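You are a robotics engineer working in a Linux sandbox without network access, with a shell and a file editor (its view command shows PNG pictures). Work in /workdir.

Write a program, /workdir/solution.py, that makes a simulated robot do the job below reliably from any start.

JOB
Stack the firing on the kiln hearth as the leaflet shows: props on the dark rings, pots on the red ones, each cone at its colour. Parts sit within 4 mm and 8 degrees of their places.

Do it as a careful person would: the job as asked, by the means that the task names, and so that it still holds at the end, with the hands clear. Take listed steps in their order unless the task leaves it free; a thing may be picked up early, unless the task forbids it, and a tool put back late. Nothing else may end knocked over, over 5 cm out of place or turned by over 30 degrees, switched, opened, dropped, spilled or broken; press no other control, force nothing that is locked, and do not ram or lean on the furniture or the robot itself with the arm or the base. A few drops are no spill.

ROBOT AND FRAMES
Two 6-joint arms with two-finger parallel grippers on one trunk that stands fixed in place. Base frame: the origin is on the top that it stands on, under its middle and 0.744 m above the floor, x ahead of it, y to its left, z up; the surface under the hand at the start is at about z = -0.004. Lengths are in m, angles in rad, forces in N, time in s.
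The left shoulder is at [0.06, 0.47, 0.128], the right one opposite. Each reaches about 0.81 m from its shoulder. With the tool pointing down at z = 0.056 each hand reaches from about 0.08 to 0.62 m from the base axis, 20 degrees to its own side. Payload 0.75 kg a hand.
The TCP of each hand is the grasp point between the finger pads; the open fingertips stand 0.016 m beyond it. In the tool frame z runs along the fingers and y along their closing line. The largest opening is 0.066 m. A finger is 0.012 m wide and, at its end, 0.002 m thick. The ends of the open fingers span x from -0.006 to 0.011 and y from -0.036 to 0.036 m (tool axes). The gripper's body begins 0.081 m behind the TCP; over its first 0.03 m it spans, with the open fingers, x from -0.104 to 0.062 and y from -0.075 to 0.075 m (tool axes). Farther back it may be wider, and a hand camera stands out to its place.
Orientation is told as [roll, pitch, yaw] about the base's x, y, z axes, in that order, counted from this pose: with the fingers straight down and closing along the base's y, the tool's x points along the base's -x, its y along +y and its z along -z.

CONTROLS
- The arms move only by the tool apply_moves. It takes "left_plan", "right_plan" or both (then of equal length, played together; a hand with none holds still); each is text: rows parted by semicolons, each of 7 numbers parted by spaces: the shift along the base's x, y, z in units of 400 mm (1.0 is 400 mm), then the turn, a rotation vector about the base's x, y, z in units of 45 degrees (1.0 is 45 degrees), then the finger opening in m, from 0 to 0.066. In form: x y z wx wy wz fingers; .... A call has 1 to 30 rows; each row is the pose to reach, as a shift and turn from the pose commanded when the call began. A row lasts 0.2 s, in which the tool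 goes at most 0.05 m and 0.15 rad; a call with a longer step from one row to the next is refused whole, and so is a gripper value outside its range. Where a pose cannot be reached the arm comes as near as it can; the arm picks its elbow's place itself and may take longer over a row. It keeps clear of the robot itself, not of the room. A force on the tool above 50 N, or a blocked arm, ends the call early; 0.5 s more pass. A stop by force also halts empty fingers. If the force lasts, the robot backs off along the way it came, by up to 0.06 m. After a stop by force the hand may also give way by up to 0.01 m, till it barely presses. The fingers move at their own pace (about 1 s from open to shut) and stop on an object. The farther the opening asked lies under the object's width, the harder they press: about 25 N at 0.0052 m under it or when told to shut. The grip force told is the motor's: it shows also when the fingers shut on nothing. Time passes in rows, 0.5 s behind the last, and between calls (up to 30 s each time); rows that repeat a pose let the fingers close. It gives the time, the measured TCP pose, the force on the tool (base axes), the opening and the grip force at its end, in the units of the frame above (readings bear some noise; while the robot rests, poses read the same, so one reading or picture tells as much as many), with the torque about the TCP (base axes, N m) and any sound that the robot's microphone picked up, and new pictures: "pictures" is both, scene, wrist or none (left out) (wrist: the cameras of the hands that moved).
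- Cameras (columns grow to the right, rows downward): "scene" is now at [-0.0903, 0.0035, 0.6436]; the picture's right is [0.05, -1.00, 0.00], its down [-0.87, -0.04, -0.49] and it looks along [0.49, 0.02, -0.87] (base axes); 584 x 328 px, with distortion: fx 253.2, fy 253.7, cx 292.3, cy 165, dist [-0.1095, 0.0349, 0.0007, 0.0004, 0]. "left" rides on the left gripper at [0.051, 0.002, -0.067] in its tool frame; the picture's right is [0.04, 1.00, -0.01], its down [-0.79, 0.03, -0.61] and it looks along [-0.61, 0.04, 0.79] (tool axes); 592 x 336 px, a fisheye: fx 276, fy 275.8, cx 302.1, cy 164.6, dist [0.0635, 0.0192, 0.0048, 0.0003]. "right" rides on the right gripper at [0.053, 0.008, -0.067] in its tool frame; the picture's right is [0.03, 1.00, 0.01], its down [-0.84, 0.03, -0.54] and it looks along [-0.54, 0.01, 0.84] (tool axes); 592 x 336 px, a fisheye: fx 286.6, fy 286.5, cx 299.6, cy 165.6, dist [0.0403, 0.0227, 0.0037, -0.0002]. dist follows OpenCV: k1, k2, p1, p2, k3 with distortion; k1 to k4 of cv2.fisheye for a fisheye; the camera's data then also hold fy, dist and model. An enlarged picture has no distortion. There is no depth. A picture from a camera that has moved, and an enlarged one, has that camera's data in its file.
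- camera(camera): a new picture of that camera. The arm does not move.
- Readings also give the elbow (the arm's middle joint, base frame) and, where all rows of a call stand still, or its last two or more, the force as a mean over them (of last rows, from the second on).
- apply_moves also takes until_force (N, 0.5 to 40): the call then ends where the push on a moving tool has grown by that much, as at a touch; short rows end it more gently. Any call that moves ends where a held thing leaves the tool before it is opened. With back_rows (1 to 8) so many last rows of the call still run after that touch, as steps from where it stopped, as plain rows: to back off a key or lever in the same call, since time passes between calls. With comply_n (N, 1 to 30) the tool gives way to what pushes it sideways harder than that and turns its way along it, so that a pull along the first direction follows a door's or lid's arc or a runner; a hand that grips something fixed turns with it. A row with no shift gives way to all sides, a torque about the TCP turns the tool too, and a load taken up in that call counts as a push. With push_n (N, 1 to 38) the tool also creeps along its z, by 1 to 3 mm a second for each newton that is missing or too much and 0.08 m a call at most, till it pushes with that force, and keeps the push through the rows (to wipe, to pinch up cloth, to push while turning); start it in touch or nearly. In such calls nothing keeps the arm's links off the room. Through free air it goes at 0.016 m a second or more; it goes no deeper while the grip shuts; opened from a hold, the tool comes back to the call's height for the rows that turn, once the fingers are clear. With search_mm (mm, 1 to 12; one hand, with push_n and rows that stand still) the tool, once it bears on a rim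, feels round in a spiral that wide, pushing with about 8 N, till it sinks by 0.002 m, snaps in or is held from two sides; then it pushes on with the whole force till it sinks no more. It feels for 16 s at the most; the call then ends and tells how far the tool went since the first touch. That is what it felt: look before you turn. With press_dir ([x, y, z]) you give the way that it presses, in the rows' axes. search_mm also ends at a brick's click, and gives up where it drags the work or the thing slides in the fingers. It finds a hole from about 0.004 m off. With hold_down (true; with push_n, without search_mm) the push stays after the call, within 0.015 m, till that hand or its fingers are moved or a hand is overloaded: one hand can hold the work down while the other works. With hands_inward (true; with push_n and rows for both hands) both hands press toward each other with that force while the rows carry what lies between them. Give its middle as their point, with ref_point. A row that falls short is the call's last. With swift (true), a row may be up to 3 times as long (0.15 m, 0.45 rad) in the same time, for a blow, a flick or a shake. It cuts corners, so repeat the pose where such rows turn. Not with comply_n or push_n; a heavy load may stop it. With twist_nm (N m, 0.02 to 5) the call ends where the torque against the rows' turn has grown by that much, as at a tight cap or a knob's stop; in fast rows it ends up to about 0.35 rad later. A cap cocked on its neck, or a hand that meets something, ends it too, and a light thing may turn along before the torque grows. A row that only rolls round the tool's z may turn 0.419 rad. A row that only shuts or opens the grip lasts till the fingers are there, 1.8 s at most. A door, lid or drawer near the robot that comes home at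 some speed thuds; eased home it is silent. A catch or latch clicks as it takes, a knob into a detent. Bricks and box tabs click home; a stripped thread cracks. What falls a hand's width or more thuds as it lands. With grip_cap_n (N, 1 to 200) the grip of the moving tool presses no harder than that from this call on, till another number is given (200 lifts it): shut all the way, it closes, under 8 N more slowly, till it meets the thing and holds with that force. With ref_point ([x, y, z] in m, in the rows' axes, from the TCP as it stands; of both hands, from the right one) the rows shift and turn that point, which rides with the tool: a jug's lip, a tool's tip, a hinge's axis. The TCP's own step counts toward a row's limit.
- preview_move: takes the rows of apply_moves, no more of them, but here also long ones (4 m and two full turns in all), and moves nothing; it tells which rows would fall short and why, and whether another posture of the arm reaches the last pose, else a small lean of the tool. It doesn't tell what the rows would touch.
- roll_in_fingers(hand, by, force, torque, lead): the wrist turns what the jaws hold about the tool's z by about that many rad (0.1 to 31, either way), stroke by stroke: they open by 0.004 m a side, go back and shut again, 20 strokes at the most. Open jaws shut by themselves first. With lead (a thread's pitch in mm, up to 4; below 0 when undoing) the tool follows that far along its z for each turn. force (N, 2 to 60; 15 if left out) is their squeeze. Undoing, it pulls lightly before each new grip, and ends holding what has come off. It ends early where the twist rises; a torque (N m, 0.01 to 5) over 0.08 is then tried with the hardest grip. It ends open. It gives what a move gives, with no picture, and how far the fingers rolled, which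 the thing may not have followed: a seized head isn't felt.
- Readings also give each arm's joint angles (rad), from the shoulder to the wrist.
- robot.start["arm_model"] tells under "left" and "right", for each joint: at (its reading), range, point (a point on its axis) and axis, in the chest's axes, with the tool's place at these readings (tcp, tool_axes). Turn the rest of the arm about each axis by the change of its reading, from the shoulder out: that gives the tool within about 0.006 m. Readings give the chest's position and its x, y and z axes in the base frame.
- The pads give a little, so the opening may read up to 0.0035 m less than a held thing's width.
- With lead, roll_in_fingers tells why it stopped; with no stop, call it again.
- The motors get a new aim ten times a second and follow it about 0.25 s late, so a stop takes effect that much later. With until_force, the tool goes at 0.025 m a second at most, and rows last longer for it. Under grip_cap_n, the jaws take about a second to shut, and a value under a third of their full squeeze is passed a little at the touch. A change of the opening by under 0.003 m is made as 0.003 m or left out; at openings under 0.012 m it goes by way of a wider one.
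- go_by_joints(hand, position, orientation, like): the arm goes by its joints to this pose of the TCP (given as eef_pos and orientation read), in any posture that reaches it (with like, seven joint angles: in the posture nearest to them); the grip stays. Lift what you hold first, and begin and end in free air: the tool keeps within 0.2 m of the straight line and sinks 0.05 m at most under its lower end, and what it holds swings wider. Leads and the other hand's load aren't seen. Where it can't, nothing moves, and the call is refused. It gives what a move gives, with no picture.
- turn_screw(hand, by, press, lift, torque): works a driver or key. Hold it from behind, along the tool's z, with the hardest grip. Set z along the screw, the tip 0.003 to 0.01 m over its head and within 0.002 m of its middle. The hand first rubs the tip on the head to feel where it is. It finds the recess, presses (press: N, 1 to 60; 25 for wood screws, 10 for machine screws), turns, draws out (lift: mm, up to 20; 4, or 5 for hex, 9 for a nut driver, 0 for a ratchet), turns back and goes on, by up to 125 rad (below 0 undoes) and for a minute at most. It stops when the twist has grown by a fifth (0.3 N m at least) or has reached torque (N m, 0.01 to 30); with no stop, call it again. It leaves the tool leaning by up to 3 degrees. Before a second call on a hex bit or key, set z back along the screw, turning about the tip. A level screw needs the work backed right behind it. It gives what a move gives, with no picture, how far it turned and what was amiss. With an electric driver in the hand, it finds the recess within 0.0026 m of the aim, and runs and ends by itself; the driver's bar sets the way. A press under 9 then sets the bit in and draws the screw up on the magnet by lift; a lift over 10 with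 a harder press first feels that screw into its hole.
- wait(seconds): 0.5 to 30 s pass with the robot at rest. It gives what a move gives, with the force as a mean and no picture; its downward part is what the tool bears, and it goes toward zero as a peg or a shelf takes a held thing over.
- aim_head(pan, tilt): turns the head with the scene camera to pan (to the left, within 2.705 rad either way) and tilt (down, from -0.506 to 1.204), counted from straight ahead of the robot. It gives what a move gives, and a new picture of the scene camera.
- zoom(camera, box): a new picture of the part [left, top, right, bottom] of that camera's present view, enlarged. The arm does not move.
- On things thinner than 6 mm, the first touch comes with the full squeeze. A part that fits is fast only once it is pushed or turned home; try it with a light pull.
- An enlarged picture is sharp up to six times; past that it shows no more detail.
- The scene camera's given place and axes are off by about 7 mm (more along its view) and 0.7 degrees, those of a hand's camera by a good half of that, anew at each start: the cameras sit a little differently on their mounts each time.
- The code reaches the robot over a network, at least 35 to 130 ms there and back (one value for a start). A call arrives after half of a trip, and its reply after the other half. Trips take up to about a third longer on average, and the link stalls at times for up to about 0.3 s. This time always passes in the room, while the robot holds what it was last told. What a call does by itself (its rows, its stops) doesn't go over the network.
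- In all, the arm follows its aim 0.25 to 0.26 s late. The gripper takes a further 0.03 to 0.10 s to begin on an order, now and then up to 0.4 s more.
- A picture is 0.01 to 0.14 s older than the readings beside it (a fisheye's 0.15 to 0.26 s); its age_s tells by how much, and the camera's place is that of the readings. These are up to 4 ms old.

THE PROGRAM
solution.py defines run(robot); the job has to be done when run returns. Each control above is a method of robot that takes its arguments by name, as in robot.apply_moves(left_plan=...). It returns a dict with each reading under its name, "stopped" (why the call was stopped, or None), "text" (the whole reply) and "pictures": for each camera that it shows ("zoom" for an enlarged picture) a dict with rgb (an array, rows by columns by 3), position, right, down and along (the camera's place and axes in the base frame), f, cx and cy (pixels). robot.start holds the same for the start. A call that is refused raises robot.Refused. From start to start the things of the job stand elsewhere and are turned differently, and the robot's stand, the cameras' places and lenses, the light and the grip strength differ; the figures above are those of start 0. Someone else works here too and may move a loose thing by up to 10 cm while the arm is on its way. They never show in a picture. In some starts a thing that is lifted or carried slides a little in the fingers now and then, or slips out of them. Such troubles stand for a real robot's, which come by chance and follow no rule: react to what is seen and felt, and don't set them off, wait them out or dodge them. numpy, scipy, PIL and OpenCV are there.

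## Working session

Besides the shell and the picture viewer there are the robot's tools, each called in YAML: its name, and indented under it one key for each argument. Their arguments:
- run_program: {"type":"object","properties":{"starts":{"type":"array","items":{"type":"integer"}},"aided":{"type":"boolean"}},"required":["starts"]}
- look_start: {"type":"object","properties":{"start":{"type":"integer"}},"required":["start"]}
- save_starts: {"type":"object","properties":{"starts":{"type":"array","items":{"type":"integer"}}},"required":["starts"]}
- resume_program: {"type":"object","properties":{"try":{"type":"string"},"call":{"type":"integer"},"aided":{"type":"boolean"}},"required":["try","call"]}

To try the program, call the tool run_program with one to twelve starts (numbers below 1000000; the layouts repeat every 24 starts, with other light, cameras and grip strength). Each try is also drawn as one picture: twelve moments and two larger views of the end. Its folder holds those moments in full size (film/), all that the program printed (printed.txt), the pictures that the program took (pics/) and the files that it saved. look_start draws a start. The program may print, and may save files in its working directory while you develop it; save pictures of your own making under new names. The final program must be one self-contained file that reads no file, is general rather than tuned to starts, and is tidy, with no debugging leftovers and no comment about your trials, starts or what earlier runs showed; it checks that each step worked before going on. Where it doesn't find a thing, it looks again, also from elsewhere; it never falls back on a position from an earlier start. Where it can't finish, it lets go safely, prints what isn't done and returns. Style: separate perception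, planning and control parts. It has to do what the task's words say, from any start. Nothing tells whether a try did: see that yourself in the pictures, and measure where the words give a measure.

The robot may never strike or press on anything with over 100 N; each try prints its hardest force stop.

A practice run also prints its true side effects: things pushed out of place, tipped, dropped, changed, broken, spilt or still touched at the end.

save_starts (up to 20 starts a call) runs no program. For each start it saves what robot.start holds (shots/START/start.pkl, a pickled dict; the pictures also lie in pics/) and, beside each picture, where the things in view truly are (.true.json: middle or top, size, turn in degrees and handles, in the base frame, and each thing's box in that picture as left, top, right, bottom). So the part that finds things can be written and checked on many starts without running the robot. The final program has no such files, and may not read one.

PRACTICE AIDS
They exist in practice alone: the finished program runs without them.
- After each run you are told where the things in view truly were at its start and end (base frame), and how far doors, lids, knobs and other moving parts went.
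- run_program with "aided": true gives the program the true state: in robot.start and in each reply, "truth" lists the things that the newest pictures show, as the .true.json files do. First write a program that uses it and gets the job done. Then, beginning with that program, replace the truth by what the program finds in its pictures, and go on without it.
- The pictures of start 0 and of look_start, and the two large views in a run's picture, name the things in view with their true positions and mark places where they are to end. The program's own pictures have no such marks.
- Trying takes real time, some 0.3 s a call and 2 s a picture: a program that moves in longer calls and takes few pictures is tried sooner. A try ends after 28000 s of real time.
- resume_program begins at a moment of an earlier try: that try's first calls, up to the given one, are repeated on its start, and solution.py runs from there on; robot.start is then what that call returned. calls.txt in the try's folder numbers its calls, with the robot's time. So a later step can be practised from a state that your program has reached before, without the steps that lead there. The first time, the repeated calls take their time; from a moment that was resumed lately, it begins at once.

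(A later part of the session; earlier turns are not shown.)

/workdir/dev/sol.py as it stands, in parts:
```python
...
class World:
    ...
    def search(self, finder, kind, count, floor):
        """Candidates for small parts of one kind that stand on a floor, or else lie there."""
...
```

```bash
cd /workdir && sed -n 278,362p src/30_planning.py; for f in src/*.py; do awk -v f=$f 'length>120{print f":"NR": "length}' $f; done; cat build.py
```

```text
    def remove(self, part):
        """A move that gets a part to a free spot and upright, or makes room for that."""
        move = self.stand_up(part) if part.fallen else self.aside(part, self.world.seat_for(part))
        return move if np.isfinite(move.cost) else self.unblock(part)

    def tidy(self):
        """A move that deals with a part which has fallen over, or onto something; or None.

        A cone that lies on the table has to wait for the top shelf."""
        for part in self.world.parts:
            perched = part in self.world.loose() and part.corners[:, 2].min() > self.world.table + 5 * MM
            due = part.fallen and (part.kind not in CONES or self.world.ledges())
            if part.kind not in SHELVES and (due or perched):
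                move = self.remove(part)
                if np.isfinite(move.cost):
                    return move
        return None

    def least_cost(self, part, placement, things):
        return min(self.taking(arm, part, [placement], things).min() for arm in self.arms)

    def pushes(self, part, way):
        """For each arm, the best move in which its shut fingers push a part in a direction."""
        things, corners = self.world.besides(part), part.corners
        ahead = shifted(part.pose, np.outer([0, 0.25, 0.5, 1, 2, 3], PUSH_LENGTH * way))
        gaps = clearance(ahead, as_balls(part.shape.skin), self.clutter(part), 0.08)
        if gaps[:4].min() < min(gaps[0], 0.01) - 2 * MM:
            return []
        rear, run_up = ((part.middle - corners) @ way).max(), 0.01 + 0.3 * np.ptp(corners[:, 2])
        start = np.r_[part.middle[:2], corners[:, 2].min() + PUSH_HEIGHT] - (rear + run_up) * way
        stroke, (yaws, leans) = (run_up + PUSH_LENGTH) * way, np.transpose(list(product(all_round(12), LEANS)))
        yaws, leans = yaws[np.abs(leans) < STEEPEST], leans[np.abs(leans) < STEEPEST]
        hands = pose(np.linspace(start, start + stroke, 4)[:, None], pointing(yaws, leans)) @ pose(-PINCH)
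        moves = []
        for arm in self.arms:
            angles = arm.linkage.angles(np.r_[backed(hands[:1], STAND_OFF), hands, backed(hands[-1:], STAND_OFF)])
            room = np.minimum(self.room(arm, angles, PUSH_OPENING, things),
                              self.room(arm, angles[:2], PUSH_OPENING, [part]) + 2 * MM)
            usable = (room > 3 * MM) & (leeway(angles).min(0) > 0)
            costs = np.where(usable, awkwardness(angles, room, leans) + 300 * (0.08 - gaps.mean()), np.inf)
            grip = inverse(part.pose) @ hands[0, costs.argmin()]
            moves.append(Move(costs.min(), arm, part, grip, shifted(part.pose, stroke), pushing=True))
        return moves

    def unblock(self, part):
        """A move that takes the nearest loose neighbour away from a part, or else pushes it into the open."""
        neighbours = [other for other in self.world.loose() if other is not part and other.kind not in SHELVES]
        for other in sorted(neighbours, key=lambda thing: length(thing.middle - part.middle)):
            if length(other.middle - part.middle) < 0.14:
                move = self.aside(other, self.world.seat_for(other), [part])
                if np.isfinite(move.cost):
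                    return move
        stuck = part in self.world.loose() and np.isinf(self.least_cost(part, part.pose, self.world.besides(part)))
        return cheapest(move for way in rot_z(all_round(24))[..., 0] if stuck for move in self.pushes(part, way))

    def rescue(self, step):
        """A move that takes away a part which this step would put out of reach."""
        built = self.world.besides(*self.world.loose()) + [self.world.phantom(seat) for seat in step]
        for part in self.world.loose():
            if part.kind not in SHELVES + (step[0].kind,) and self.least_cost(part, part.pose, built) > 7:
                now = self.least_cost(part, part.pose, self.world.besides(*self.world.loose()))
                if now < self.least_cost(part, part.pose, built) - 1:
                    move = self.remove(part)
                    if np.isfinite(move.cost):
                        return move
        return None

    def first_seat(self, seats):
        """The seat to fill first: the one left if the handiest is taken away again and again."""
        fixed, ghosts = self.world.besides(*self.world.loose()), {seat: self.world.phantom(seat) for seat in seats}
        while len(ghosts) > 1:
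            del ghosts[min(ghosts, key=lambda seat: self.least_cost(
                ghosts[seat], ghosts[seat].pose, fixed + [ghosts[other] for other in ghosts if other is not seat]))]
        return next(iter(ghosts))

    def unload(self, base):
        """A move that takes the topmost part off another."""
        rider = self.world.riders(base)[-1]
        move = self.unload(rider) if self.world.riders(rider) else self.remove(rider)
        if np.isinf(move.cost):
            raise Trouble(f'the {base.kind.name} cannot be unloaded')
        return move

    def next_move(self, seats):
src/30_planning.py:88: 121
src/30_planning.py:233: 130
src/30_planning.py:247: 123
src/30_planning.py:368: 121
src/30_planning.py:421: 123
src/40_control.py:147: 123
src/50_job.py:8: 126
import glob,sys
src='\n\n'.join(open(f).read().rstrip('\n')+'\n' for f in sorted(glob.glob('/workdir/src/*.py')))
open('/workdir/dev/sol.py','w').write(src)
if sys.argv[1:]!=['-']:
    open('/workdir/solution.py','w').write(src+''.join('\n\n'+open(f).read() for f in sys.argv[1:]))
```

```bash
cd /workdir && for r in runs/034_*; do echo $r; grep -h "Setback\|Stopped\|stacked" $r/printed.txt | cut -c1-160; done; ls runs/034_start240 | head -20
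```

```text
runs/034_start152
The firing is stacked.
runs/034_start171
The firing is stacked.
runs/034_start240
The firing is stacked.
runs/034_start241
Setback: the cone holder is not where it was.
The firing is stacked.
runs/034_start242
The firing is stacked.
runs/034_start244
The firing is stacked.
runs/034_start245
Setback: the cup is not where it was.
The firing is stacked.
runs/034_start246
The firing is stacked.
runs/034_start247
The firing is stacked.
runs/034_start249
The firing is stacked.
runs/034_start250
The firing is stacked.
runs/034_start251
The firing is stacked.
calls.txt
film
film.png
log.pkl
notes.txt
o0052.jpg
o0054.jpg
o0064.jpg
o0066.jpg
o0075.jpg
o0078.jpg
o0080.jpg
o0091.jpg
o0093.jpg
o0103.jpg
o0107.jpg
o0109.jpg
o0120.jpg
o0122.jpg
o0131.jpg
```

```bash
cd /workdir && cat dev/debug.py | head -120; for s in 240 242; do echo == $s; grep -n "MOVE\|move " runs/034_start$s/notes.txt | cut -c1-150 | head -40; done
```

```text
# ---- development hooks (not part of the final program) ----
import pickle as _pk, time as _tm, traceback as _tb
np.set_printoptions(precision=2, suppress=True, linewidth=220)
class _D: job = None; n = 0; t = 0; notes = None; log = None; truth = None; k = 0; replay = False; pic = 0
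def note(*a):
    print('[%d t%.0f c%.0f]' % (_D.n, _D.t, _tm.process_time()), *a, file=_D.notes, flush=True)
def _strip(r):
    r = dict(r); r['pictures'] = {c: {k: v for k, v in p.items() if k != 'rgb'} for c, p in (r.get('pictures') or {}).items()}; return r
def _snap():
    j = _D.job; w = j and j.world
    if not w: return None
    return dict(scale=w.scale, white=w.white, backdrop=0, hearth=w.hearth.pose, leaflet=(w.leaflet.shape.half[0] * 2000, w.leaflet.pose),
                parts=[(p.kind.name, p.pose, p.score) for p in w.parts], rack=[(p.kind.name, p.pose) for p in w.rack], head=j.head.pose,
                arms=[dict(shoulder=a.linkage.shoulder, offsets=a.linkage.offsets, mount=a.mount, white=a.white, state=_strip(a.state)) for a in j.arms])
class _Rec:
    def __init__(s, r): s.r = r; s.start = r.start; s.Refused = r.Refused; _pk.dump((0, 'start', {}, _strip(r.start), None), _D.log)
    def __getattr__(s, name):
        def call(**k):
            if _tm.process_time() > 900: raise RuntimeError('cpu cap')
            _D.n += 1; r = getattr(s.r, name)(**k); _D.t = r.get('t', _D.t)
            if r.get('truth'): _D.truth = r['truth']
            if name == 'zoom': _D.pic = _D.n
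            _pk.dump((_D.n, name, k, _strip(r), _snap() if name == 'zoom' else None), _D.log); _D.log.flush()
            extra = [l for l in r['text'].split('\n') if name != 'zoom' and name != 'camera' and not l.startswith(('t:', 'left_', 'right_', 'chest', 'head')) and 'joints allow' not in l and 'stops so far' not in l and 'hardest at' not in l]
            if r.get('stopped') or extra: note('  !!', r.get('stopped'), str(extra)[:200])
            return r
        return call
def _hook(owner, name, after=None, before=None):
    glob = isinstance(owner, dict); f = owner[name] if glob else getattr(owner, name)
    def g(*a, **k):
        b = before(*a, **k) if before else None
        r = f(*a, **k)
        if after: after(r, b, *a, **k)
        return r
    if glob: owner[name] = g
    else: setattr(owner, name, g)
def _st(a, b): s = step_between(a, b); return '%s %s' % ((s[:3] * 1000).round(1), (s[3:] / DEG).round(1))
def _draw(f, things):
    v = f.view
    if v.size[0] > 700: return
    if not hasattr(v, 'im'): v.im = v.rgb[..., ::-1].copy()
    for t in things:
        o = f.outline(t).match(2.5); m = np.abs(o.misses(f.to_camera @ t.pose))
        for p, e, w in zip(o.expected, m, o.weights): cv2.circle(v.im, tuple(np.round(p * 16).astype(int)), 10, (0, 255, 0) if e < 1.5 and w > 0.3 else (0, 0, 255), -1, cv2.LINE_AA, 4)
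    cv2.putText(v.im, str(_D.pic), (5, 20), 0, 0.7, (255, 255, 0), 2); cv2.imwrite('o%04d.jpg' % _D.pic, v.im, [1, 88])
def _pp(T): return '%s yaw %.0f tilt %.0f' % ((T[:3, 3] * 1000).round(1), yaw_of(T) / DEG, tilt_of(T) / DEG)
_hook(Finder, 'again', lambda r, b, f, g, reach, depth, *a: depth and (note('  near', r.kind.name, '%.2f' % r.score, _st(g.pose, r.pose)), _draw(f, [r])))
_hook(Finder, 'held', lambda r, b, f, t, h: (note('  held', r.kind.name, '%.2f' % r.score, _st(t.pose, r.pose)), _draw(f, [r])))
_hook(World, 'revise', lambda r, b, w, v, parts: [_draw(Finder(v, None, w.besides(p)), [p]) for p in parts])
_hook(Finder, 'displacement', lambda r, b, f, t, pv: (note('  base', t.kind.name, '%.2f' % r[1], _st(pose(pv), r[0] @ pose(pv))), _draw(f, [replace(t, pose=r[0] @ t.pose)])))
_hook(globals(), 'locate_camera', lambda r, b, v, *a: note('  cam %.2f' % r[1], _st(v.camera, r[0])))
_hook(globals(), 'locate_mount', lambda r, b, v, m, o: note('  mount', None if r is None else (apply(inverse(r), PINCH) - apply(inverse(m), PINCH)) * 1000))
def _cal(r, b, w, arms, S, M):
    note('calibrated scale %.4f -> %.4f' % (w.scale, r[2]), 'hearth', _pp(r[1]))
    for a, (l, m) in zip(arms, r[0]):
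        e = np.array([step_between(l.hand(s.angles), r[1] @ pose(s.camera[:3, 3] * r[2] / w.scale, s.camera[:3, :3]) @ inverse(m)) for s in S[a]]) * 1000
        note(' ', a.name, len(e), 'off', l.offsets * 1000, 'base', _st(a.nominal.shoulder, l.shoulder), 'pinch', (apply(inverse(m), PINCH) - apply(inverse(a.mount), PINCH)) * 1000, 'res', length(e[:, :3]).round(1), length(e[:, 3:]).round(0))
_hook(globals(), 'calibrate', _cal)
_hook(Arm, 'glide', lambda r, b, a, goal, *x, **k: note('    glide %.0fmm' % (1000 * length(b[:3, 3] - a.linkage.hand(goal)[:3, 3])), ((a.hand - a.linkage.hand(goal))[:3, 3] * 1000).round(1), 'at', (a.hand[:3, 3] * 1000).round(), 'gap %.1f' % (a.gap * 1000)), lambda a, *x, **k: a.hand)
def _steer0(a, p, t, w, *x): _D.st = [(p, t, w)]; _shift(None, None, a, None)
def _shift(r, b, a, o):
    p, t, w = _D.st[0]; e = t - apply(a.hand, p); _D.st.append('%.1f/%.1f' % (e @ w * 1000, 1000 * length(e - e @ w * w)))
_hook(Arm, 'shift', _shift)
_hook(Arm, 'steer', lambda r, b, *a: note('  steer', *_D.st[1:]), _steer0)
_hook(Arm, 'spread', lambda r, b, a, o: note('  spread %.1f -> %.1f force %.0f' % (o * 1000, a.gap * 1000, a.state[a.name + '_grip_force']), _st(b, a.hand)), lambda a, o: a.hand)
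_hook(Handler, 'carry_out', None, lambda j, m: note('MOVE', m.part.kind.name, m.arm.name, 'seat' if m.seat else 'PUSH' if m.pushing else 'ASIDE', 'cost %.1f' % m.cost, 'lean %.0f' % (np.arctan2(-m.grip[2, 0], -m.grip[2, 2]) / DEG), 'from', _pp(m.part.pose), 'to', _pp(m.goal)))
_hook(Job, 'review', lambda r, b, j, parts: note('REVIEW', *['%s %s %.2f %s;' % (p.kind.name, '' if p in j.world.parts else 'LOST', p.score, ''.join('%.1f/%.1f' % (j.world.misfit(s)[0] * 1000, j.world.misfit(s)[1] / DEG) for s in j.world.seats if j.world.occupant(s) is p)) for p in parts]))
_hook(Handler, 'inspect', lambda r, b, h, g, base: setattr(_D, 'aim', r))
_hook(Handler, 'let_go', None, lambda h, g: setattr(_D, 'rel', (h.part, (h.arm.hand @ inverse(h.grip))[:3, 3], g[:3, 3], getattr(_D, 'aim', g)[:3, 3])))
_hook(Job, 'check', lambda r, b, j, m=None: m and hasattr(_D, 'rel') and _D.rel[0] is m and note('PUT', m.kind.name.split()[-1], int(m not in j.world.loose()), *['%.2f' % v for p in (_D.rel[1], _D.rel[3], m.pose[:3, 3]) for v in (p - _D.rel[2]) * 1000]))
_hook(Job, 'take_stock', lambda r, b, j: note('STOCK missing', [k.name for k in j.world.missing()], 'new', [(p.kind.name, _pp(p.pose), round(p.score, 2)) for p in j.world.parts if p not in b]), lambda j: list(j.world.parts))
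_hook(globals(), 'has_stirred', lambda r, b, t, *a: r and note('STIRRED', t.kind.name, _pp(t.pose)))
_hook(World, 'forget', lambda r, b, w, p: note('FORGET', p.kind.name, _pp(p.pose)))
_hook(World, 'read_tabs', lambda r, b, w, v, h: note('TABS', [s.kind.name for s in w.steps[-1]]))
_hook(Handler, 'scout', lambda r, b, h, hand: note('SCOUT', h.arm.name, _pp(hand), 'new', [(p.kind.name, _pp(p.pose), round(p.score, 2)) for p in h.world.parts if p not in b]), lambda h, hand: list(h.world.parts))
_hook(Job, '__init__', lambda r, b, j, robot: setattr(_D, 'job', j))
_hook(World, '__init__', lambda r, b, w, v: note('WORLD missing', [k.name for k in w.missing()]))
_hook(Trouble, '__init__', lambda r, b, t, m: note('TROUBLE', m))
_run = run
def run(robot):
    _D.notes = open('notes.txt', 'w'); _D.log = open('log.pkl', 'wb')
    try: _run(_Rec(robot))
    except Exception: note(_tb.format_exc()); print('CRASH', _tb.format_exc()[-300:])
    finally:
        _pk.dump((_D.n, 'end', {}, {}, _snap()), _D.log); _D.log.close(); note('END'); print('calls', _D.n, 'cpu %.0f' % _tm.process_time())
== 240
50:[49 t95 c29] MOVE short prop left seat cost 4.4 lean 20 from [122.2  22.5  -3.4] yaw -0 tilt 0 to [374.8 -29.4  40.5] yaw -88 tilt 0
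73:[76 t141 c31] MOVE short prop left seat cost 3.1 lean 0 from [202.2  61.6  -3.4] yaw -0 tilt 0 to [410.6 171.   40.5] yaw -88 tilt 0
96:[104 t183 c33] MOVE short prop left seat cost 3.2 lean 0 from [240.3  36.5  -3.4] yaw -0 tilt 0 to [324.8 167.9  40.5] yaw -88 tilt 0
119:[132 t226 c37] MOVE cup right seat cost 4.8 lean 20 from [ 538.7 -201.3   -3.4] yaw -0 tilt 0 to [407.7  34.2  40.5] yaw -88 tilt 0
142:[164 t274 c40] MOVE cup right seat cost 5.9 lean 10 from [506.9 -64.5  -3.4] yaw -0 tilt 0 to [337.5  31.7  40.5] yaw -88 tilt 0
165:[188 t315 c43] MOVE cup left seat cost 5.4 lean 10 from [253.3 -85.1  -3.4] yaw -0 tilt 0 to [405.  108.3  40.5] yaw -88 tilt 0
188:[214 t357 c45] MOVE cup right seat cost 5.7 lean 20 from [  71.9 -136.5   -3.4] yaw -0 tilt 0 to [334.8 105.8  40.5] yaw -88 tilt 0
211:[244 t406 c47] MOVE beige shelf left seat cost 3.3 lean 0 from [281.8 382.1  11. ] yaw -83 tilt 0 to [371.2  70.   89.3] yaw -88 tilt 0
233:[272 t446 c50] MOVE tall prop right seat cost 3.5 lean 10 from [ 478.7 -127.3   -3.4] yaw -0 tilt 0 to [374.2 -29.8  98. ] yaw -88 tilt 0
256:[297 t485 c52] MOVE tall prop left seat cost 5.2 lean -20 from [102.3 -25.1  -3.4] yaw -0 tilt 0 to [410.4 170.6  98. ] yaw -88 tilt 0
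279:[327 t534 c54] MOVE tall prop right seat cost 8.6 lean 40 from [ 446.4 -165.2   -3.4] yaw -0 tilt 0 to [324.6 167.7  98. ] yaw -88 tilt 0
305:[361 t584 c56] MOVE vase left seat cost 4.8 lean -10 from [161.  333.8  -3.4] yaw -0 tilt 0 to [368.8 131.1  98. ] yaw -88 tilt 0
328:[388 t625 c58] MOVE vase right seat cost 4.7 lean -10 from [ 507.1 -335.4   -3.4] yaw -0 tilt 0 to [373.    8.3  98. ] yaw -88 tilt 0
352:[415 t669 c60] MOVE grey shelf left seat cost 4.3 lean -10 from [436.8 373.5  12.2] yaw -83 tilt 0 to [371.2  70.  162.4] yaw -88 tilt 0
374:[443 t715 c62] MOVE jar right seat cost 4.6 lean 20 from [ 359.2 -282.4   -3.4] yaw -0 tilt 0 to [373.1  -2.7 171.2] yaw -88 tilt 0
396:[471 t757 c66] MOVE cone holder right ASIDE cost 6.8 lean 0 from [ 434.  -295.6   -3.4] yaw -170 tilt 0 to [150.   60.   -3.4] yaw -90 tilt 0
418:[500 t807 c68] MOVE cone holder left seat cost 3.4 lean 0 from [150.1  59.5  -3.4] yaw -90 tilt 0 to [368.1 147.9 171.2] yaw -88 tilt 0
441:[525 t846 c71] MOVE lid right seat cost 4.8 lean 20 from [ 297.5 -168.3   -3.4] yaw -0 tilt 0 to [373.9  -3.6 201.4] yaw -36 tilt 0
464:[558 t894 c77] MOVE orange cone right ASIDE cost 13.3 lean -20 from [ 163.3 -343.7   -3.4] yaw -109 tilt 0 to [135.  -60.   -3.4] yaw -120 tilt 0
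487:[586 t938 c78] MOVE orange cone left seat cost 4.0 lean 0 from [133.9 -60.3  -3.4] yaw -119 tilt 0 to [401.5 149.1 178.3] yaw -88 tilt 0
510:[618 t985 c80] MOVE purple cone left seat cost 8.9 lean -10 from [233.7 -30.4  -3.4] yaw -15 tilt 0 to [368.3 147.9 178.3] yaw -88 tilt 0
534:[655 t1043 c85] MOVE purple cone left ASIDE cost 8.6 lean 10 from [368.4 153.  178.3] yaw -90 tilt 0 to [210.    0.   -3.4] yaw -150 tilt 0
556:[684 t1090 c89] MOVE orange cone left ASIDE cost 6.9 lean 0 from [401.  154.7 178.3] yaw -88 tilt 0 to [180.   90.   -3.4] yaw -150 tilt 0
577:[714 t1137 c91] MOVE cone holder left seat cost 3.5 lean 0 from [368.5 153.6 171.2] yaw -88 tilt 0 to [368.3 148.1 171.2] yaw -88 tilt 0
599:[741 t1172 c94] MOVE orange cone left seat cost 3.5 lean 0 from [180.1  90.8  -3.4] yaw -150 tilt 0 to [400.3 148.2 178.3] yaw -88 tilt 0
622:[771 t1217 c96] MOVE purple cone left seat cost 4.3 lean 10 from [208.5   0.4  -3.4] yaw -150 tilt 0 to [367.2 147.1 178.3] yaw -88 tilt 0
646:[803 t1265 c101] MOVE yellow cone right ASIDE cost 7.7 lean 0 from [ 255.4 -376.    -3.4] yaw -174 tilt 0 to [210.  -60.   -3.4] yaw 180 tilt 0
668:[831 t1311 c102] MOVE yellow cone left seat cost 4.4 lean 0 from [210.4 -60.7  -3.4] yaw 180 tilt 0 to [334.3 145.9 178.3] yaw -88 tilt 0
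== 242
50:[47 t83 c22] MOVE short prop left seat cost 3.1 lean 0 from [238.3  97.6  -1.8] yaw -0 tilt 0 to [431.2 126.7  45.4] yaw -94 tilt 0
73:[74 t123 c25] MOVE short prop right seat cost 3.1 lean 0 from [ 305.9 -230.2   -1.8] yaw -0 tilt 0 to [369.1 -83.1  45.4] yaw -94 tilt 0
95:[100 t160 c26] MOVE short prop left seat cost 3.0 lean 0 from [141.4  45.3  -1.8] yaw -0 tilt 0 to [339.2 133.6  45.4] yaw -94 tilt 0
118:[127 t198 c30] MOVE cup right seat cost 5.2 lean 20 from [ 331.6 -315.    -1.8] yaw -0 tilt 0 to [417.8  60.4  45.4] yaw -94 tilt 0
141:[156 t245 c33] MOVE cup right seat cost 9.2 lean 20 from [518.4  -1.2  -1.8] yaw -0 tilt 0 to [342.5  66.1  45.4] yaw -94 tilt 0
165:[186 t291 c35] MOVE cup right seat cost 3.5 lean 10 from [ 396.8 -195.2   -1.8] yaw -0 tilt 0 to [411.8 -19.   45.4] yaw -94 tilt 0
188:[212 t330 c37] MOVE cup right seat cost 3.8 lean 0 from [  88.5 -238.8   -1.8] yaw -0 tilt 0 to [336.5 -13.3  45.4] yaw -94 tilt 0
211:[241 t372 c39] MOVE beige shelf left seat cost 3.8 lean -10 from [502.  327.4  14. ] yaw 95 tilt 0 to [377.2  23.5  97.8] yaw -94 tilt 0
237:[281 t419 c44] MOVE tall prop left seat cost 3.4 lean 10 from [212.6 157.7  -1.8] yaw -0 tilt 0 to [431.3 126.6 107.2] yaw -94 tilt 0
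259:[307 t459 c45] MOVE tall prop right seat cost 5.1 lean 20 from [513.4 -78.3  -1.8] yaw -0 tilt 0 to [369.8 -83.2 107.2] yaw -94 tilt 0
281:[332 t496 c47] MOVE tall prop left seat cost 3.3 lean 0 from [169.  300.9  -1.8] yaw -0 tilt 0 to [339.4 133.4 107.2] yaw -94 tilt 0
303:[358 t532 c49] MOVE vase right seat cost 6.6 lean 30 from [ 480.8 -327.4   -1.8] yaw -0 tilt 0 to [382.4  89.3 107.2] yaw -94 tilt 0
326:[386 t576 c51] MOVE vase right seat cost 3.9 lean -10 from [ 394.8 -416.9   -1.8] yaw -0 tilt 0 to [372.8 -42.4 107.2] yaw -94 tilt 0
349:[412 t616 c54] MOVE vase left seat cost 4.8 lean 20 from [367.5 -42.4 107.2] yaw -94 tilt 0 to [372.8 -42.4 107.2] yaw -94 tilt 0
373:[450 t665 c56] MOVE grey shelf left seat cost 4.8 lean -20 from [317.3 398.6  12.9] yaw 89 tilt 0 to [377.2  23.5 176.4] yaw -94 tilt 0
396:[477 t710 c57] MOVE jar right seat cost 4.1 lean 10 from [ 338.5 -383.2   -1.8] yaw -0 tilt 0 to [370.5 -54.4 185.8] yaw -94 tilt 0
419:[505 t749 c59] MOVE cone holder right ASIDE cost 7.9 lean -10 from [ 174.6 -346.4   -1.8] yaw 129 tilt 0 to [165.  105.   -1.8] yaw 30 tilt 0
441:[533 t796 c63] MOVE cone holder left seat cost 3.8 lean -10 from [166.2 104.6  -1.8] yaw 30 tilt 0 to [382.7 107.1 185.8] yaw -94 tilt 0
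464:[566 t850 c68] MOVE lid right seat cost 4.5 lean 20 from [180.8 -39.2  -1.8] yaw -0 tilt 0 to [371.7 -54.3 218.3] yaw 86 tilt 0
488:[594 t894 c72] MOVE lid right ASIDE cost 8.8 lean 20 from [365.6 -50.3 218.2] yaw 41 tilt 1 to [195.  105.   -1.8] yaw 0 tilt 0
510:[624 t941 c74] MOVE jar right seat cost 4.3 lean 20 from [364.4 -50.7 185.7] yaw 86 tilt 1 to [370.4 -54.3 185.8] yaw -94 tilt 0
531:[649 t975 c76] MOVE lid right seat cost 4.4 lean 20 from [194.1 104.2  -1.8] yaw 60 tilt 0 to [368.9 -54.6 218.3] yaw 101 tilt 0
556:[686 t1027 c82] MOVE orange cone right ASIDE cost 8.2 lean 10 from [ 255.6 -215.1   -1.8] yaw 170 tilt 0 to [ 195.  -105.    -1.8] yaw 180 tilt 0
579:[715 t1070 c83] MOVE orange cone left seat cost 4.5 lean 20 from [ 195.  -105.9   -1.8] yaw 180 tilt 0 to [419.6 104.7 193.5] yaw -94 tilt 0
603:[748 t1120 c90] MOVE purple cone right ASIDE cost 7.8 lean 0 from [ 160.8 -207.8   -1.8] yaw -90 tilt 0 to [ 195.  -105.    -1.8] yaw 180 tilt 0
625:[777 t1170 c90] MOVE purple cone left seat cost 4.4 lean 10 from [ 195.2 -105.9   -1.8] yaw 179 tilt 0 to [384.2 107.5 193.5] yaw -95 tilt 0
648:[811 t1220 c94] MOVE yellow cone right ASIDE cost 9.4 lean 10 from [ 600.1 -282.3   -1.8] yaw -158 tilt 0 to [210.   90.   -1.8] yaw 180 tilt 0
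673:[842 t1273 c98] MOVE yellow cone left seat cost 4.2 lean 10 from [209.4  89.6  -1.8] yaw -180 tilt 0 to [348.7 110.  193.5] yaw -94 tilt 0
```

```bash
cd /workdir && sed -n 510,536p runs/034_start240/notes.txt | cut -c1-260; echo; sed -n 326,350p runs/034_start242/notes.txt | cut -c1-260; echo; sed -n 464,489p runs/034_start242/notes.txt | cut -c1-260
```

```text
[618 t985 c80] MOVE purple cone left seat cost 8.9 lean -10 from [233.7 -30.4  -3.4] yaw -15 tilt 0 to [368.3 147.9 178.3] yaw -88 tilt 0
[619 t991 c80]     glide 463mm [-0.5 -0.9 -0.3] at [192.  49. 247.] gap 34.6
[620 t994 c80]     glide 188mm [-0.3 -0.5 -0.6] at [222. -45.  87.] gap 34.6
[621 t994 c80]   near purple cone 0.94 [ 0.6 -0.5  0.4] [-0.  -0.   0.3]
[622 t997 c80]     glide 45mm [ 0.5 -1.   3.4] at [230. -40.  46.] gap 34.6
[623 t997 c80]   near purple cone 0.96 [-0.   0.2  0.4] [-0.  -0.   0.2]
[632 t1006 c80]   steer 22.5/1.2 10.4/1.0 7.6/1.1 2.7/1.3 2.7/1.1 2.8/0.4 2.8/0.3 2.9/0.3 2.6/1.9 -0.3/0.3
[633 t1008 c80]   spread 0.0 -> 16.7 force 27 [ 0.1  1.4 -3.6] [ 0.2 -0.  -0.1]
[634 t1010 c80]     glide 20mm [ 0.3 -0.4  0.2] at [232. -35.  41.] gap 16.7
[635 t1013 c81]     glide 189mm [ 1.5 -0.6 -1.1] at [201.  59. 200.] gap 16.7
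[636 t1017 c81]     glide 202mm [-0.1  0.4 -1.3] at [342. 171. 289.] gap 16.7
[637 t1019 c81]     glide 66mm [-0.5  0.3 -0.2] at [362. 149. 230.] gap 16.7
[638 t1019 c81]   held purple cone 0.98 [-1.5  0.1  3.2] [-0.3 -0.   0.2]
[638 t1019 c81]   base cone holder 0.84 [ 0.1  0.1 -0. ] [-0.  -0.  -0.3]
[639 t1021 c81]     glide 15mm [-0.1 -0.5  1.2] at [364. 148. 217.] gap 16.7
[640 t1021 c81]   held purple cone 0.99 [ 0. -0.  0.] [-0.1  0.1 -0. ]
[640 t1021 c81]   base cone holder 0.96 [0.1 0.1 0.1] [ 0.  -0.  -0.2]
[648 t1030 c81]   steer 15.1/0.4 10.0/0.5 9.0/0.3 7.3/0.5 3.7/0.7 3.6/0.4 2.3/0.5 0.9/0.7 -0.4/1.0
[649 t1031 c81]   spread 34.6 -> 34.6 force 0 [ 0.5 -0.9 -0.8] [-0.3 -0.2 -0.1]
[650 t1033 c81]     glide 20mm [-0.4  0.7 -0.3] at [362. 150. 219.] gap 34.6
[651 t1035 c81]     glide 46mm [-0.1  0.5  0.3] at [354. 153. 265.] gap 34.6
[653 t1043 c81]     glide 351mm [-0.  -0.4  0.3] at [300. 500. 280.] gap 34.6
[654 t1043 c82] REVIEW grey shelf  0.90 1.2/0.3; jar  0.79 1.6/0.0; cone holder  1.00 5.6/0.2; lid  0.77 0.8/0.0; orange cone  0.95 0.6/0.3; purple cone  0.86 0.6/1.5;
[655 t1043 c82] PUT cone 1 1.02 -0.30 -0.35 0.09 0.09 0.08 0.07 5.08 -0.00
[655 t1043 c85] MOVE purple cone left ASIDE cost 8.6 lean 10 from [368.4 153.  178.3] yaw -90 tilt 0 to [210.    0.   -3.4] yaw -150 tilt 0
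[656 t1051 c85]     glide 352mm [-0.4 -1.5  0.5] at [358. 151. 270.] gap 34.6
[657 t1051 c85]   near purple cone 0.97 [0.1 0.6 0.2] [ 0.  -0.1  0.8]

[386 t576 c51] MOVE vase right seat cost 3.9 lean -10 from [ 394.8 -416.9   -1.8] yaw -0 tilt 0 to [372.8 -42.4 107.2] yaw -94 tilt 0
[387 t580 c51]     glide 229mm [-1.9  0.4 -1.3] at [ 410. -417.   98.] gap 57.2
[388 t580 c51]   near vase 0.96 [ 0.2 -0.2  0.1] [-0.  -0.1  0. ]
[389 t583 c51]     glide 44mm [ 0.8  1.  -0.8] at [ 405. -416.   54.] gap 57.2
[390 t583 c52]   near vase 0.97 [-0.1  0.   0.2] [0.1 0.  0. ]
[395 t588 c52]   steer 18.6/1.5 11.2/0.7 6.6/0.2 3.4/0.1 1.9/0.6 0.4/0.1
[396 t590 c52]   spread 0.0 -> 37.4 force 32 [-0.2  0.  -0.4] [-0.   0.1  0. ]
[397 t591 c52]     glide 20mm [2.2 0.4 0.5] at [ 403. -417.   57.] gap 37.4
[398 t594 c52]     glide 100mm [1.1 0.3 0.2] at [ 404. -416.  157.] gap 37.4
[399 t599 c52]     glide 385mm [ 0.5 -0.8  1. ] at [373. -49. 266.] gap 37.1
[400 t601 c52]     glide 101mm [-0.4  0.6  0. ] at [372. -48. 165.] gap 37.1
[401 t601 c52]   held vase 0.98 [ 0.6  0.3 -0.2] [ 1.8 -1.1  0. ]
[401 t601 c52]   base beige shelf 0.64 [ 0.4 -0.1 -0.4] [-0.  0. -0.]
[402 t603 c52]     glide 6mm [ 0.3  0.4 -0.3] at [373. -47. 159.] gap 37.1
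[403 t603 c53]   held vase 0.96 [0. 0. 0.] [ 0. -0.  0.]
[403 t603 c53]   base beige shelf 0.58 [ 0.3  0.1 -0.3] [0. 0. 0.]
[406 t606 c53]   steer 13.6/0.7 12.3/2.4 2.0/0.7 -0.6/0.5
[407 t608 c53]   spread 56.8 -> 56.9 force 0 [-0.1  0.1 -0. ] [-0. -0. -0.]
[408 t610 c53]     glide 20mm [-0.1 -0.1  1.6] at [373. -50. 166.] gap 56.9
[409 t612 c53]     glide 44mm [-0.6 -0.8  3.8] at [373. -57. 213.] gap 56.9
[410 t616 c53]     glide 454mm [ 0.5 -0.3  0.2] at [ 301. -500.  280.] gap 56.9
[411 t616 c53] REVIEW beige shelf  0.95 1.2/0.2; tall prop  0.96 1.1/0.0; tall prop  0.97 1.5/0.0; tall prop  0.96 0.8/0.0; vase  0.87 1.1/0.0; vase  0.77 5.7/0.0;
[412 t616 c53] PUT vase 1 -0.25 -0.03 -0.91 0.27 0.12 -0.27 -5.33 0.02 0.00
[412 t616 c54] MOVE vase left seat cost 4.8 lean 20 from [367.5 -42.4 107.2] yaw -94 tilt 0 to [372.8 -42.4 107.2] yaw -94 tilt 0
[413 t623 c54]     glide 529mm [ 1.1 -0.8  0.7] at [364. -20. 208.] gap 57.1

[566 t850 c68] MOVE lid right seat cost 4.5 lean 20 from [180.8 -39.2  -1.8] yaw -0 tilt 0 to [371.7 -54.3 218.3] yaw 86 tilt 0
[567 t856 c68]     glide 468mm [-0.2  1.1  2.2] at [151. -73. 156.] gap 34.1
[568 t858 c68]     glide 69mm [0.5 0.7 1.3] at [159. -44.  95.] gap 34.1
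[569 t858 c68]   near lid 0.89 [-0.3  0.8  1. ] [ 0.1 -0.2  0. ]
[570 t861 c68]     glide 46mm [-1.1 -0.2  0.2] at [172. -41.  52.] gap 34.1
[571 t861 c68]   near lid 0.90 [ 0.   0.1 -0.2] [-0.  -0.1  0. ]
[575 t865 c68]   steer 20.3/1.0 11.3/0.6 5.9/0.8 2.7/0.5 0.3/0.7
[576 t866 c68]   spread 0.0 -> 15.1 force 33 [ 0.9 -0.2 -1.5] [-0.2 -0.2 -0.1]
[577 t868 c68]     glide 20mm [-0.  -0.9 -1.2] at [180. -40.  51.] gap 15.1
[578 t871 c69]     glide 163mm [ 0.2 -1.1 -2.2] at [172. -70. 208.] gap 15.1
[579 t874 c69]     glide 208mm [-0.  -0.1 -2.2] at [353. -80. 308.] gap 15.1
[580 t876 c69]     glide 41mm [ 0.9  0.4 -1.1] at [372. -55. 279.] gap 15.1
[581 t876 c69]   held lid 0.89 [-0.5 -0.   1.9] [ 2.2 -0.4  0. ]
[581 t876 c69]   base jar 0.89 [ 1.2 -0.1  0. ] [-0.  0. -0.]
[582 t878 c69]     glide 14mm [ 0.8  0.7 -4.5] at [374. -54. 260.] gap 15.1
[583 t878 c70]   held lid 0.89 [-0.  0. -0.] [0.  0.1 0. ]
[583 t878 c70]   base jar 0.87 [ 0.9 -0.4  0. ] [-0.  0. -0.]
[588 t884 c70]   steer 9.5/1.3 9.5/1.4 6.5/0.3 2.9/0.1 1.3/0.2 0.1/1.1
[589 t885 c70]   spread 33.8 -> 34.1 force 0 [ 0.9 -0.7 -0.2] [-0.2 -0.3 -0.1]
[590 t887 c70]     glide 20mm [-1.3 -0.6 -1.2] at [369. -59. 268.] gap 34.1
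[591 t889 c70]     glide 46mm [-1.1  0.4  1.5] at [362. -69. 314.] gap 34.1
[592 t894 c70]     glide 437mm [-0.  -0.1  0.1] at [ 300. -500.  280.] gap 34.1
[593 t894 c70] REVIEW grey shelf  0.73 1.6/0.1; jar  0.70 7.7/1.3; cone holder  0.96 1.9/0.2; lid  0.82 0.6/1.3;
[594 t894 c71] PUT lid 1 1.47 0.51 0.16 0.91 -0.42 0.02 -6.14 3.99 -0.16
[594 t894 c72] MOVE lid right ASIDE cost 8.8 lean 20 from [365.6 -50.3 218.2] yaw 41 tilt 1 to [195.  105.   -1.8] yaw 0 tilt 0
[595 t901 c72]     glide 435mm [-0.5  0.5  0.1] at [354. -69. 314.] gap 34.1
```

```bash
cd /workdir; cat > dev/spreadstat.py <<'E'
import sys,re,numpy as np
P=[];R=[]
for d in sys.argv[1:]:
    kind=None
    for l in open(d+'/notes.txt'):
        m=re.search(r'MOVE (.*?) (left|right)',l)
        if m: kind=m.group(1)
        m=re.search(r'spread ([\d.]+) -> ([\d.]+) force \d+ \[(.*?)\]',l)
        if m:
            v=np.array(m.group(3).split(),float)
            (P if float(m.group(1))==0 else R).append(v)
for n,a in (('pick',P),('release',R)):
    a=np.array(a); print(n,len(a),'dz pct',np.percentile(a[:,2],[0,1,5,25,50,75,95,100]).round(1),'xy',np.percentile(np.hypot(a[:,0],a[:,1]),[50,75,95,99,100]).round(1))
E
python3 dev/spreadstat.py runs/034_* runs/033_*
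```

```text
pick 553 dz pct [-4.2 -2.8 -1.7 -0.9 -0.4 -0.1  0.2  2.4] xy [0.5 0.8 1.4 2.1 2.7]
release 552 dz pct [-6.4 -4.3 -2.7 -1.1 -0.2  0.   1.7 28.6] xy [0.4 0.8 1.5 2.5 5.9]
```

```bash
cd /workdir && cat > dev/spreadstat2.py <<'E'
import sys,re,numpy as np
for d in sys.argv[1:]:
    kind=None;st=None;pend=None
    for l in open(d+'/notes.txt'):
        m=re.search(r'MOVE (.*?) (left|right) (\w+) cost \S+ lean (\S+)',l)
        if m: kind=m.groups()
        if ' steer ' in l: st=l.split('steer')[1].strip()
        m=re.search(r'\[(\d+) .*spread ([\d.]+) -> ([\d.]+) force \d+ \[(.*?)\]',l)
        if m:
            v=np.array(m.group(4).split(),float)
            if abs(v[2])>2.6: print(d[5:],m.group(1),'pick' if float(m.group(2))==0 else 'REL',*kind,v,'|',' '.join(st.split()[-5:]))
E
python3 dev/spreadstat2.py runs/034_* runs/033_* | cut -c1-170
```

```text
034_start152 123 REL short prop right seat 0 [-0.8 -0.9 -3.5] | 8.2/0.2 4.8/1.2 3.0/1.2 2.9/1.0 0.7/0.7
034_start152 258 REL purple cone right ASIDE 0 [-0.5  0.3 -2.9] | 14.7/1.0 8.3/0.3 3.7/1.5 1.1/2.2 0.5/1.2
034_start152 298 REL beige shelf left seat -30 [ 2.4 -0.2  7.6] | 2.6/0.9 2.5/0.9 2.7/0.3 1.3/0.4 1.4/0.4
034_start152 480 REL grey shelf left ASIDE -10 [-0.6 -2.1  3.7] | 14.4/1.2 11.4/2.6 2.0/1.4 1.2/1.3
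034_start152 512 REL grey shelf right seat -10 [ 0.8 -0.3  7.8] | 8.9/1.3 6.1/0.5 4.3/0.3 1.4/0.6 0.9/0.6
034_start171 250 REL cup right seat 10 [ 0.3 -0.7 -2.9] | 10.7/1.0 10.1/0.6 5.5/0.5 3.4/0.5 0.0/0.6
034_start171 536 REL cone holder right ASIDE 0 [-0.4 -1.9 -2.7] | 7.9/0.1 4.4/0.6 2.2/0.7 1.3/0.6 1.2/0.7
034_start171 748 REL yellow cone right ASIDE 0 [-0.6 -1.8 -3.3] | 14.1/1.2 8.3/0.6 5.0/1.1 2.2/1.0 0.7/0.8
034_start240 71 REL short prop left seat 20 [-0.7 -0.1 -3.2] | 12.6/1.0 7.4/0.9 4.3/1.0 2.9/0.9 0.3/0.6
034_start240 183 REL cup right seat 10 [ 0.1 -0.2 -2.7] | 11.7/0.9 7.6/0.5 3.8/0.6 -0.0/1.1
034_start240 437 REL grey shelf left seat -10 [ 0.   0.4 11.3] | 8.6/0.5 4.5/0.6 2.4/0.6 1.8/0.4 0.0/0.4
034_start240 494 REL cone holder right ASIDE 0 [ 0.  -0.6 -2.7] | 14.7/1.8 9.1/1.8 6.6/1.5 1.9/0.5 1.6/0.5
034_start240 633 pick purple cone left seat -10 [ 0.1  1.4 -3.6] | 2.8/0.4 2.8/0.3 2.9/0.3 2.6/1.9 -0.3/0.3
034_start241 262 REL beige shelf left seat 0 [ 1.1  0.1 10.4] | 5.7/1.3 3.6/1.4 2.0/0.2 1.1/0.8 0.2/0.7
034_start241 443 REL grey shelf left seat -20 [ 1.7  1.9 11.8] | 14.0/0.8 6.6/0.9 4.8/0.5 2.1/0.7 1.1/1.3
034_start241 529 pick cone holder left seat 0 [-0.2  1.4 -4.2] | 21.4/0.6 11.8/0.6 6.9/0.6 2.6/0.5 0.8/0.7
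034_start242 166 pick cup right seat 20 [-0.3  0.2 -3.5] | 20.7/1.8 11.7/1.2 6.7/1.2 3.2/2.0 -1.4/1.4
034_start242 207 REL cup right seat 10 [-0.9 -0.3 -4.3] | 13.4/0.4 8.0/0.7 4.7/0.7 1.0/0.8 -0.1/0.6
034_start242 471 REL grey shelf left seat -20 [ 0.7  1.2 16.4] | 14.6/1.4 10.3/0.6 6.9/0.7 0.4/0.6
034_start244 417 REL vase right seat -10 [-0.2 -0.1 -4.3] | 14.9/0.7 8.8/0.6 3.0/0.1 1.0/0.3 0.0/0.2
034_start244 444 REL grey shelf left seat 0 [0.  0.1 9.7] | 8.1/0.8 4.9/0.6 2.5/0.7 1.6/0.5 0.5/0.3
034_start245 281 REL beige shelf left seat -10 [ 1.5 -0.3  4.9] | 6.2/0.7 6.0/0.2 3.7/0.3 1.9/0.1 1.9/0.3
034_start245 400 REL vase right seat 30 [-0.6 -0.5 -6.4] | 14.0/1.0 7.2/1.0 3.9/1.5 0.6/1.3
034_start245 429 REL vase right seat -10 [-0.4 -0.6 -3.2] | 5.3/0.5 4.8/0.6 1.9/0.9 1.6/0.2 1.4/0.6
034_start245 458 REL grey shelf left seat -20 [ 0.3  1.1 10.8] | 8.1/1.8 3.3/2.1 3.5/0.3 1.5/0.3 1.6/0.3
034_start246 153 REL cup right seat -20 [-0.6 -0.4 -4.7] | 5.2/1.3 5.3/1.0 5.8/0.9 6.4/1.8 0.1/0.4
034_start246 474 REL grey shelf left seat 0 [0.4 0.3 7.6] | 10.2/0.8 4.7/1.1 4.7/0.9 1.8/0.8 0.5/0.8
034_start247 225 REL cup right seat 30 [-0.4 -0.9 -3.9] | 4.6/1.2 5.3/1.7 2.6/1.3 0.8/1.0 -0.2/0.8
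034_start247 444 REL grey shelf left seat 0 [-0.2  0.5  5.6] | 4.1/1.2 4.1/0.9 4.1/0.4 4.2/1.0 0.2/0.3
034_start247 502 REL cone holder right ASIDE 30 [ 1.  -0.5 -4.5] | 6.3/0.7 5.0/0.8 1.8/1.3 0.9/1.4 0.8/1.2
034_start249 69 REL short prop right seat 0 [-0.5 -0.5 -3.4] | 12.7/0.5 7.2/0.4 4.1/0.3 2.6/0.5 0.4/0.6
034_start249 153 REL cup right seat 10 [-0.1  0.  -2.7] | 6.6/1.6 6.4/0.4 6.5/0.4 3.2/0.5 0.2/0.6
034_start249 268 REL beige shelf left seat 0 [ 0.6 -0.8  9.1] | 3.9/0.4 2.9/0.5 2.4/0.3 1.1/0.4 0.1/0.6
034_start249 444 REL grey shelf left seat -20 [ 1.1  0.6 14.5] | 14.3/2.7 9.1/1.0 2.6/0.7 2.1/0.5
034_start250 68 REL short prop right seat 10 [-0.7 -0.4 -3.5] | 9.8/1.1 8.8/0.8 5.2/0.8 0.6/1.2
034_start250 426 REL grey shelf left seat 0 [-1.3  0.8 11.4] | 13.4/1.3 9.0/0.2 6.0/0.4 0.5/0.9
034_start250 517 REL cone holder left seat 0 [ 0.1  0.2 -2.9] | 13.2/1.2 7.9/0.4 2.9/0.2 1.9/0.4 1.7/0.8
034_start251 285 REL beige shelf left seat 0 [ 0.1 -0.9  3.2] | 11.7/0.4 7.8/0.6 5.2/0.4 2.2/0.9 2.0/0.5
034_start251 312 REL tall prop right seat 10 [-0.5 -1.1 -3.4] | 7.2/1.0 4.2/0.7 3.1/0.5 1.1/0.2 -0.1/0.9
034_start251 477 REL grey shelf left seat 10 [0.5 1.1 4.2] | 9.4/0.8 5.8/0.9 2.6/0.9 1.1/0.7 1.1/0.4
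033_start102 304 REL tall prop right seat 10 [-0.3 -0.4 -4.4] | 7.9/0.9 3.6/1.1 2.1/0.6 0.8/0.6 -0.4/0.9
033_start122 294 REL beige shelf left seat -10 [ 1.7 -0.7 16. ] | 13.9/0.9 8.3/0.8 4.7/0.5 4.0/0.5 0.7/1.1
033_start122 466 REL grey shelf left seat -20 [ 0.9  0.6 14.2] | 6.9/0.9 4.1/0.9 3.7/0.8 2.0/0.6 -0.4/0.5
033_start147 653 REL cone holder right ASIDE 0 [-0.6 -0.6 -3.5] | 8.4/0.4 4.3/0.5 2.0/0.3 1.1/0.4 1.1/0.3
033_start152 267 REL purple cone right ASIDE 0 [ 0.5 -0.5 -3.3] | 15.5/0.5 7.9/1.2 4.2/0.9 2.7/1.1 0.7/1.0
033_start152 524 REL grey shelf left seat 45 [0.4 0.5 9.4] | 5.0/0.4 4.8/0.7 1.7/1.2 1.8/1.3 1.5/1.8
033_start152 821 REL purple cone right ASIDE -30 [-4.3 -2.2 -6.3] | 3.3/1.2 3.3/1.4 3.3/2.1 3.3/2.0 3.0/1.8
033_start152 1048 REL yellow cone right seat -30 [-0.2  0.2 -6.2] | 40.7/1.8 23.3/0.6 13.1/0.4 13.0/0.3
033_start152 1181 pick cone holder left ASIDE 20 [ 0.2  0.7 -3.2] | 7.6/0.5 6.7/0.1 2.9/0.6 1.5/0.2 1.4/0.6
033_start152 1280 REL grey shelf right seat 10 [ 0.5 -1.1  6.7] | 2.4/1.0 2.4/1.0 2.4/1.0 2.4/0.8 -0.2/0.6
033_start152 1963 REL grey shelf right seat 10 [ 0.9 -0.7  5.9] | 10.2/1.3 8.0/0.8 3.2/0.7 3.0/0.5 2.8/0.5
033_start171 818 REL cup right seat 10 [-1.  -0.6 -3.2] | 13.5/0.7 7.4/0.6 3.4/0.8 2.5/1.3 0.3/0.9
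033_start171 873 REL beige shelf right seat 10 [-0.3  0.6  3.8] | 10.9/0.3 6.5/1.1 5.7/1.0 2.4/1.0 1.9/0.9
033_start200 282 REL purple cone right ASIDE 0 [ 0.3 -2.6 -3.6] | 2.5/0.7 2.7/0.5 2.6/1.4 2.9/2.7 0.6/1.6
033_start80 97 REL short prop left seat 0 [ 0.3  1.  -3.3] | 15.5/1.5 8.5/0.9 3.6/0.7 2.0/0.7 -0.4/0.6
033_start80 294 REL beige shelf left seat -30 [ 2.1  0.1 22.4] | 12.4/1.9 1.0/2.0 0.9/1.7
033_start80 311 pick tall prop left seat -20 [ 0.5 -0.2 -3.7] | 20.6/1.1 11.0/0.4 8.0/2.0 4.8/1.9 -0.9/2.0
033_start80 408 REL tall prop right seat 0 [-0.4 -0.6 -3.2] | 15.2/0.9 7.9/1.0 4.1/0.5 1.9/0.4 0.6/0.6
033_start80 477 pick vase right seat 0 [ 0.4 -1.  -3.1] | 11.0/0.6 6.8/0.7 3.0/0.8 1.6/0.1 0.1/0.3
033_start80 542 REL grey shelf left seat 45 [ 0.6  3.  28.6] | 2.7/4.2 1.7/0.2 1.9/0.1
033_start80 1064 REL grey shelf right seat 10 [ 0.3 -0.9  7.5] | 8.8/0.6 5.2/0.9 3.8/0.6 1.8/0.5 -0.4/0.9
033_start80 1091 REL grey shelf right seat 10 [ 0.5 -0.4  7.6] | 5.8/0.6 2.4/0.7 2.5/0.5 1.6/0.6 0.1/0.9
```

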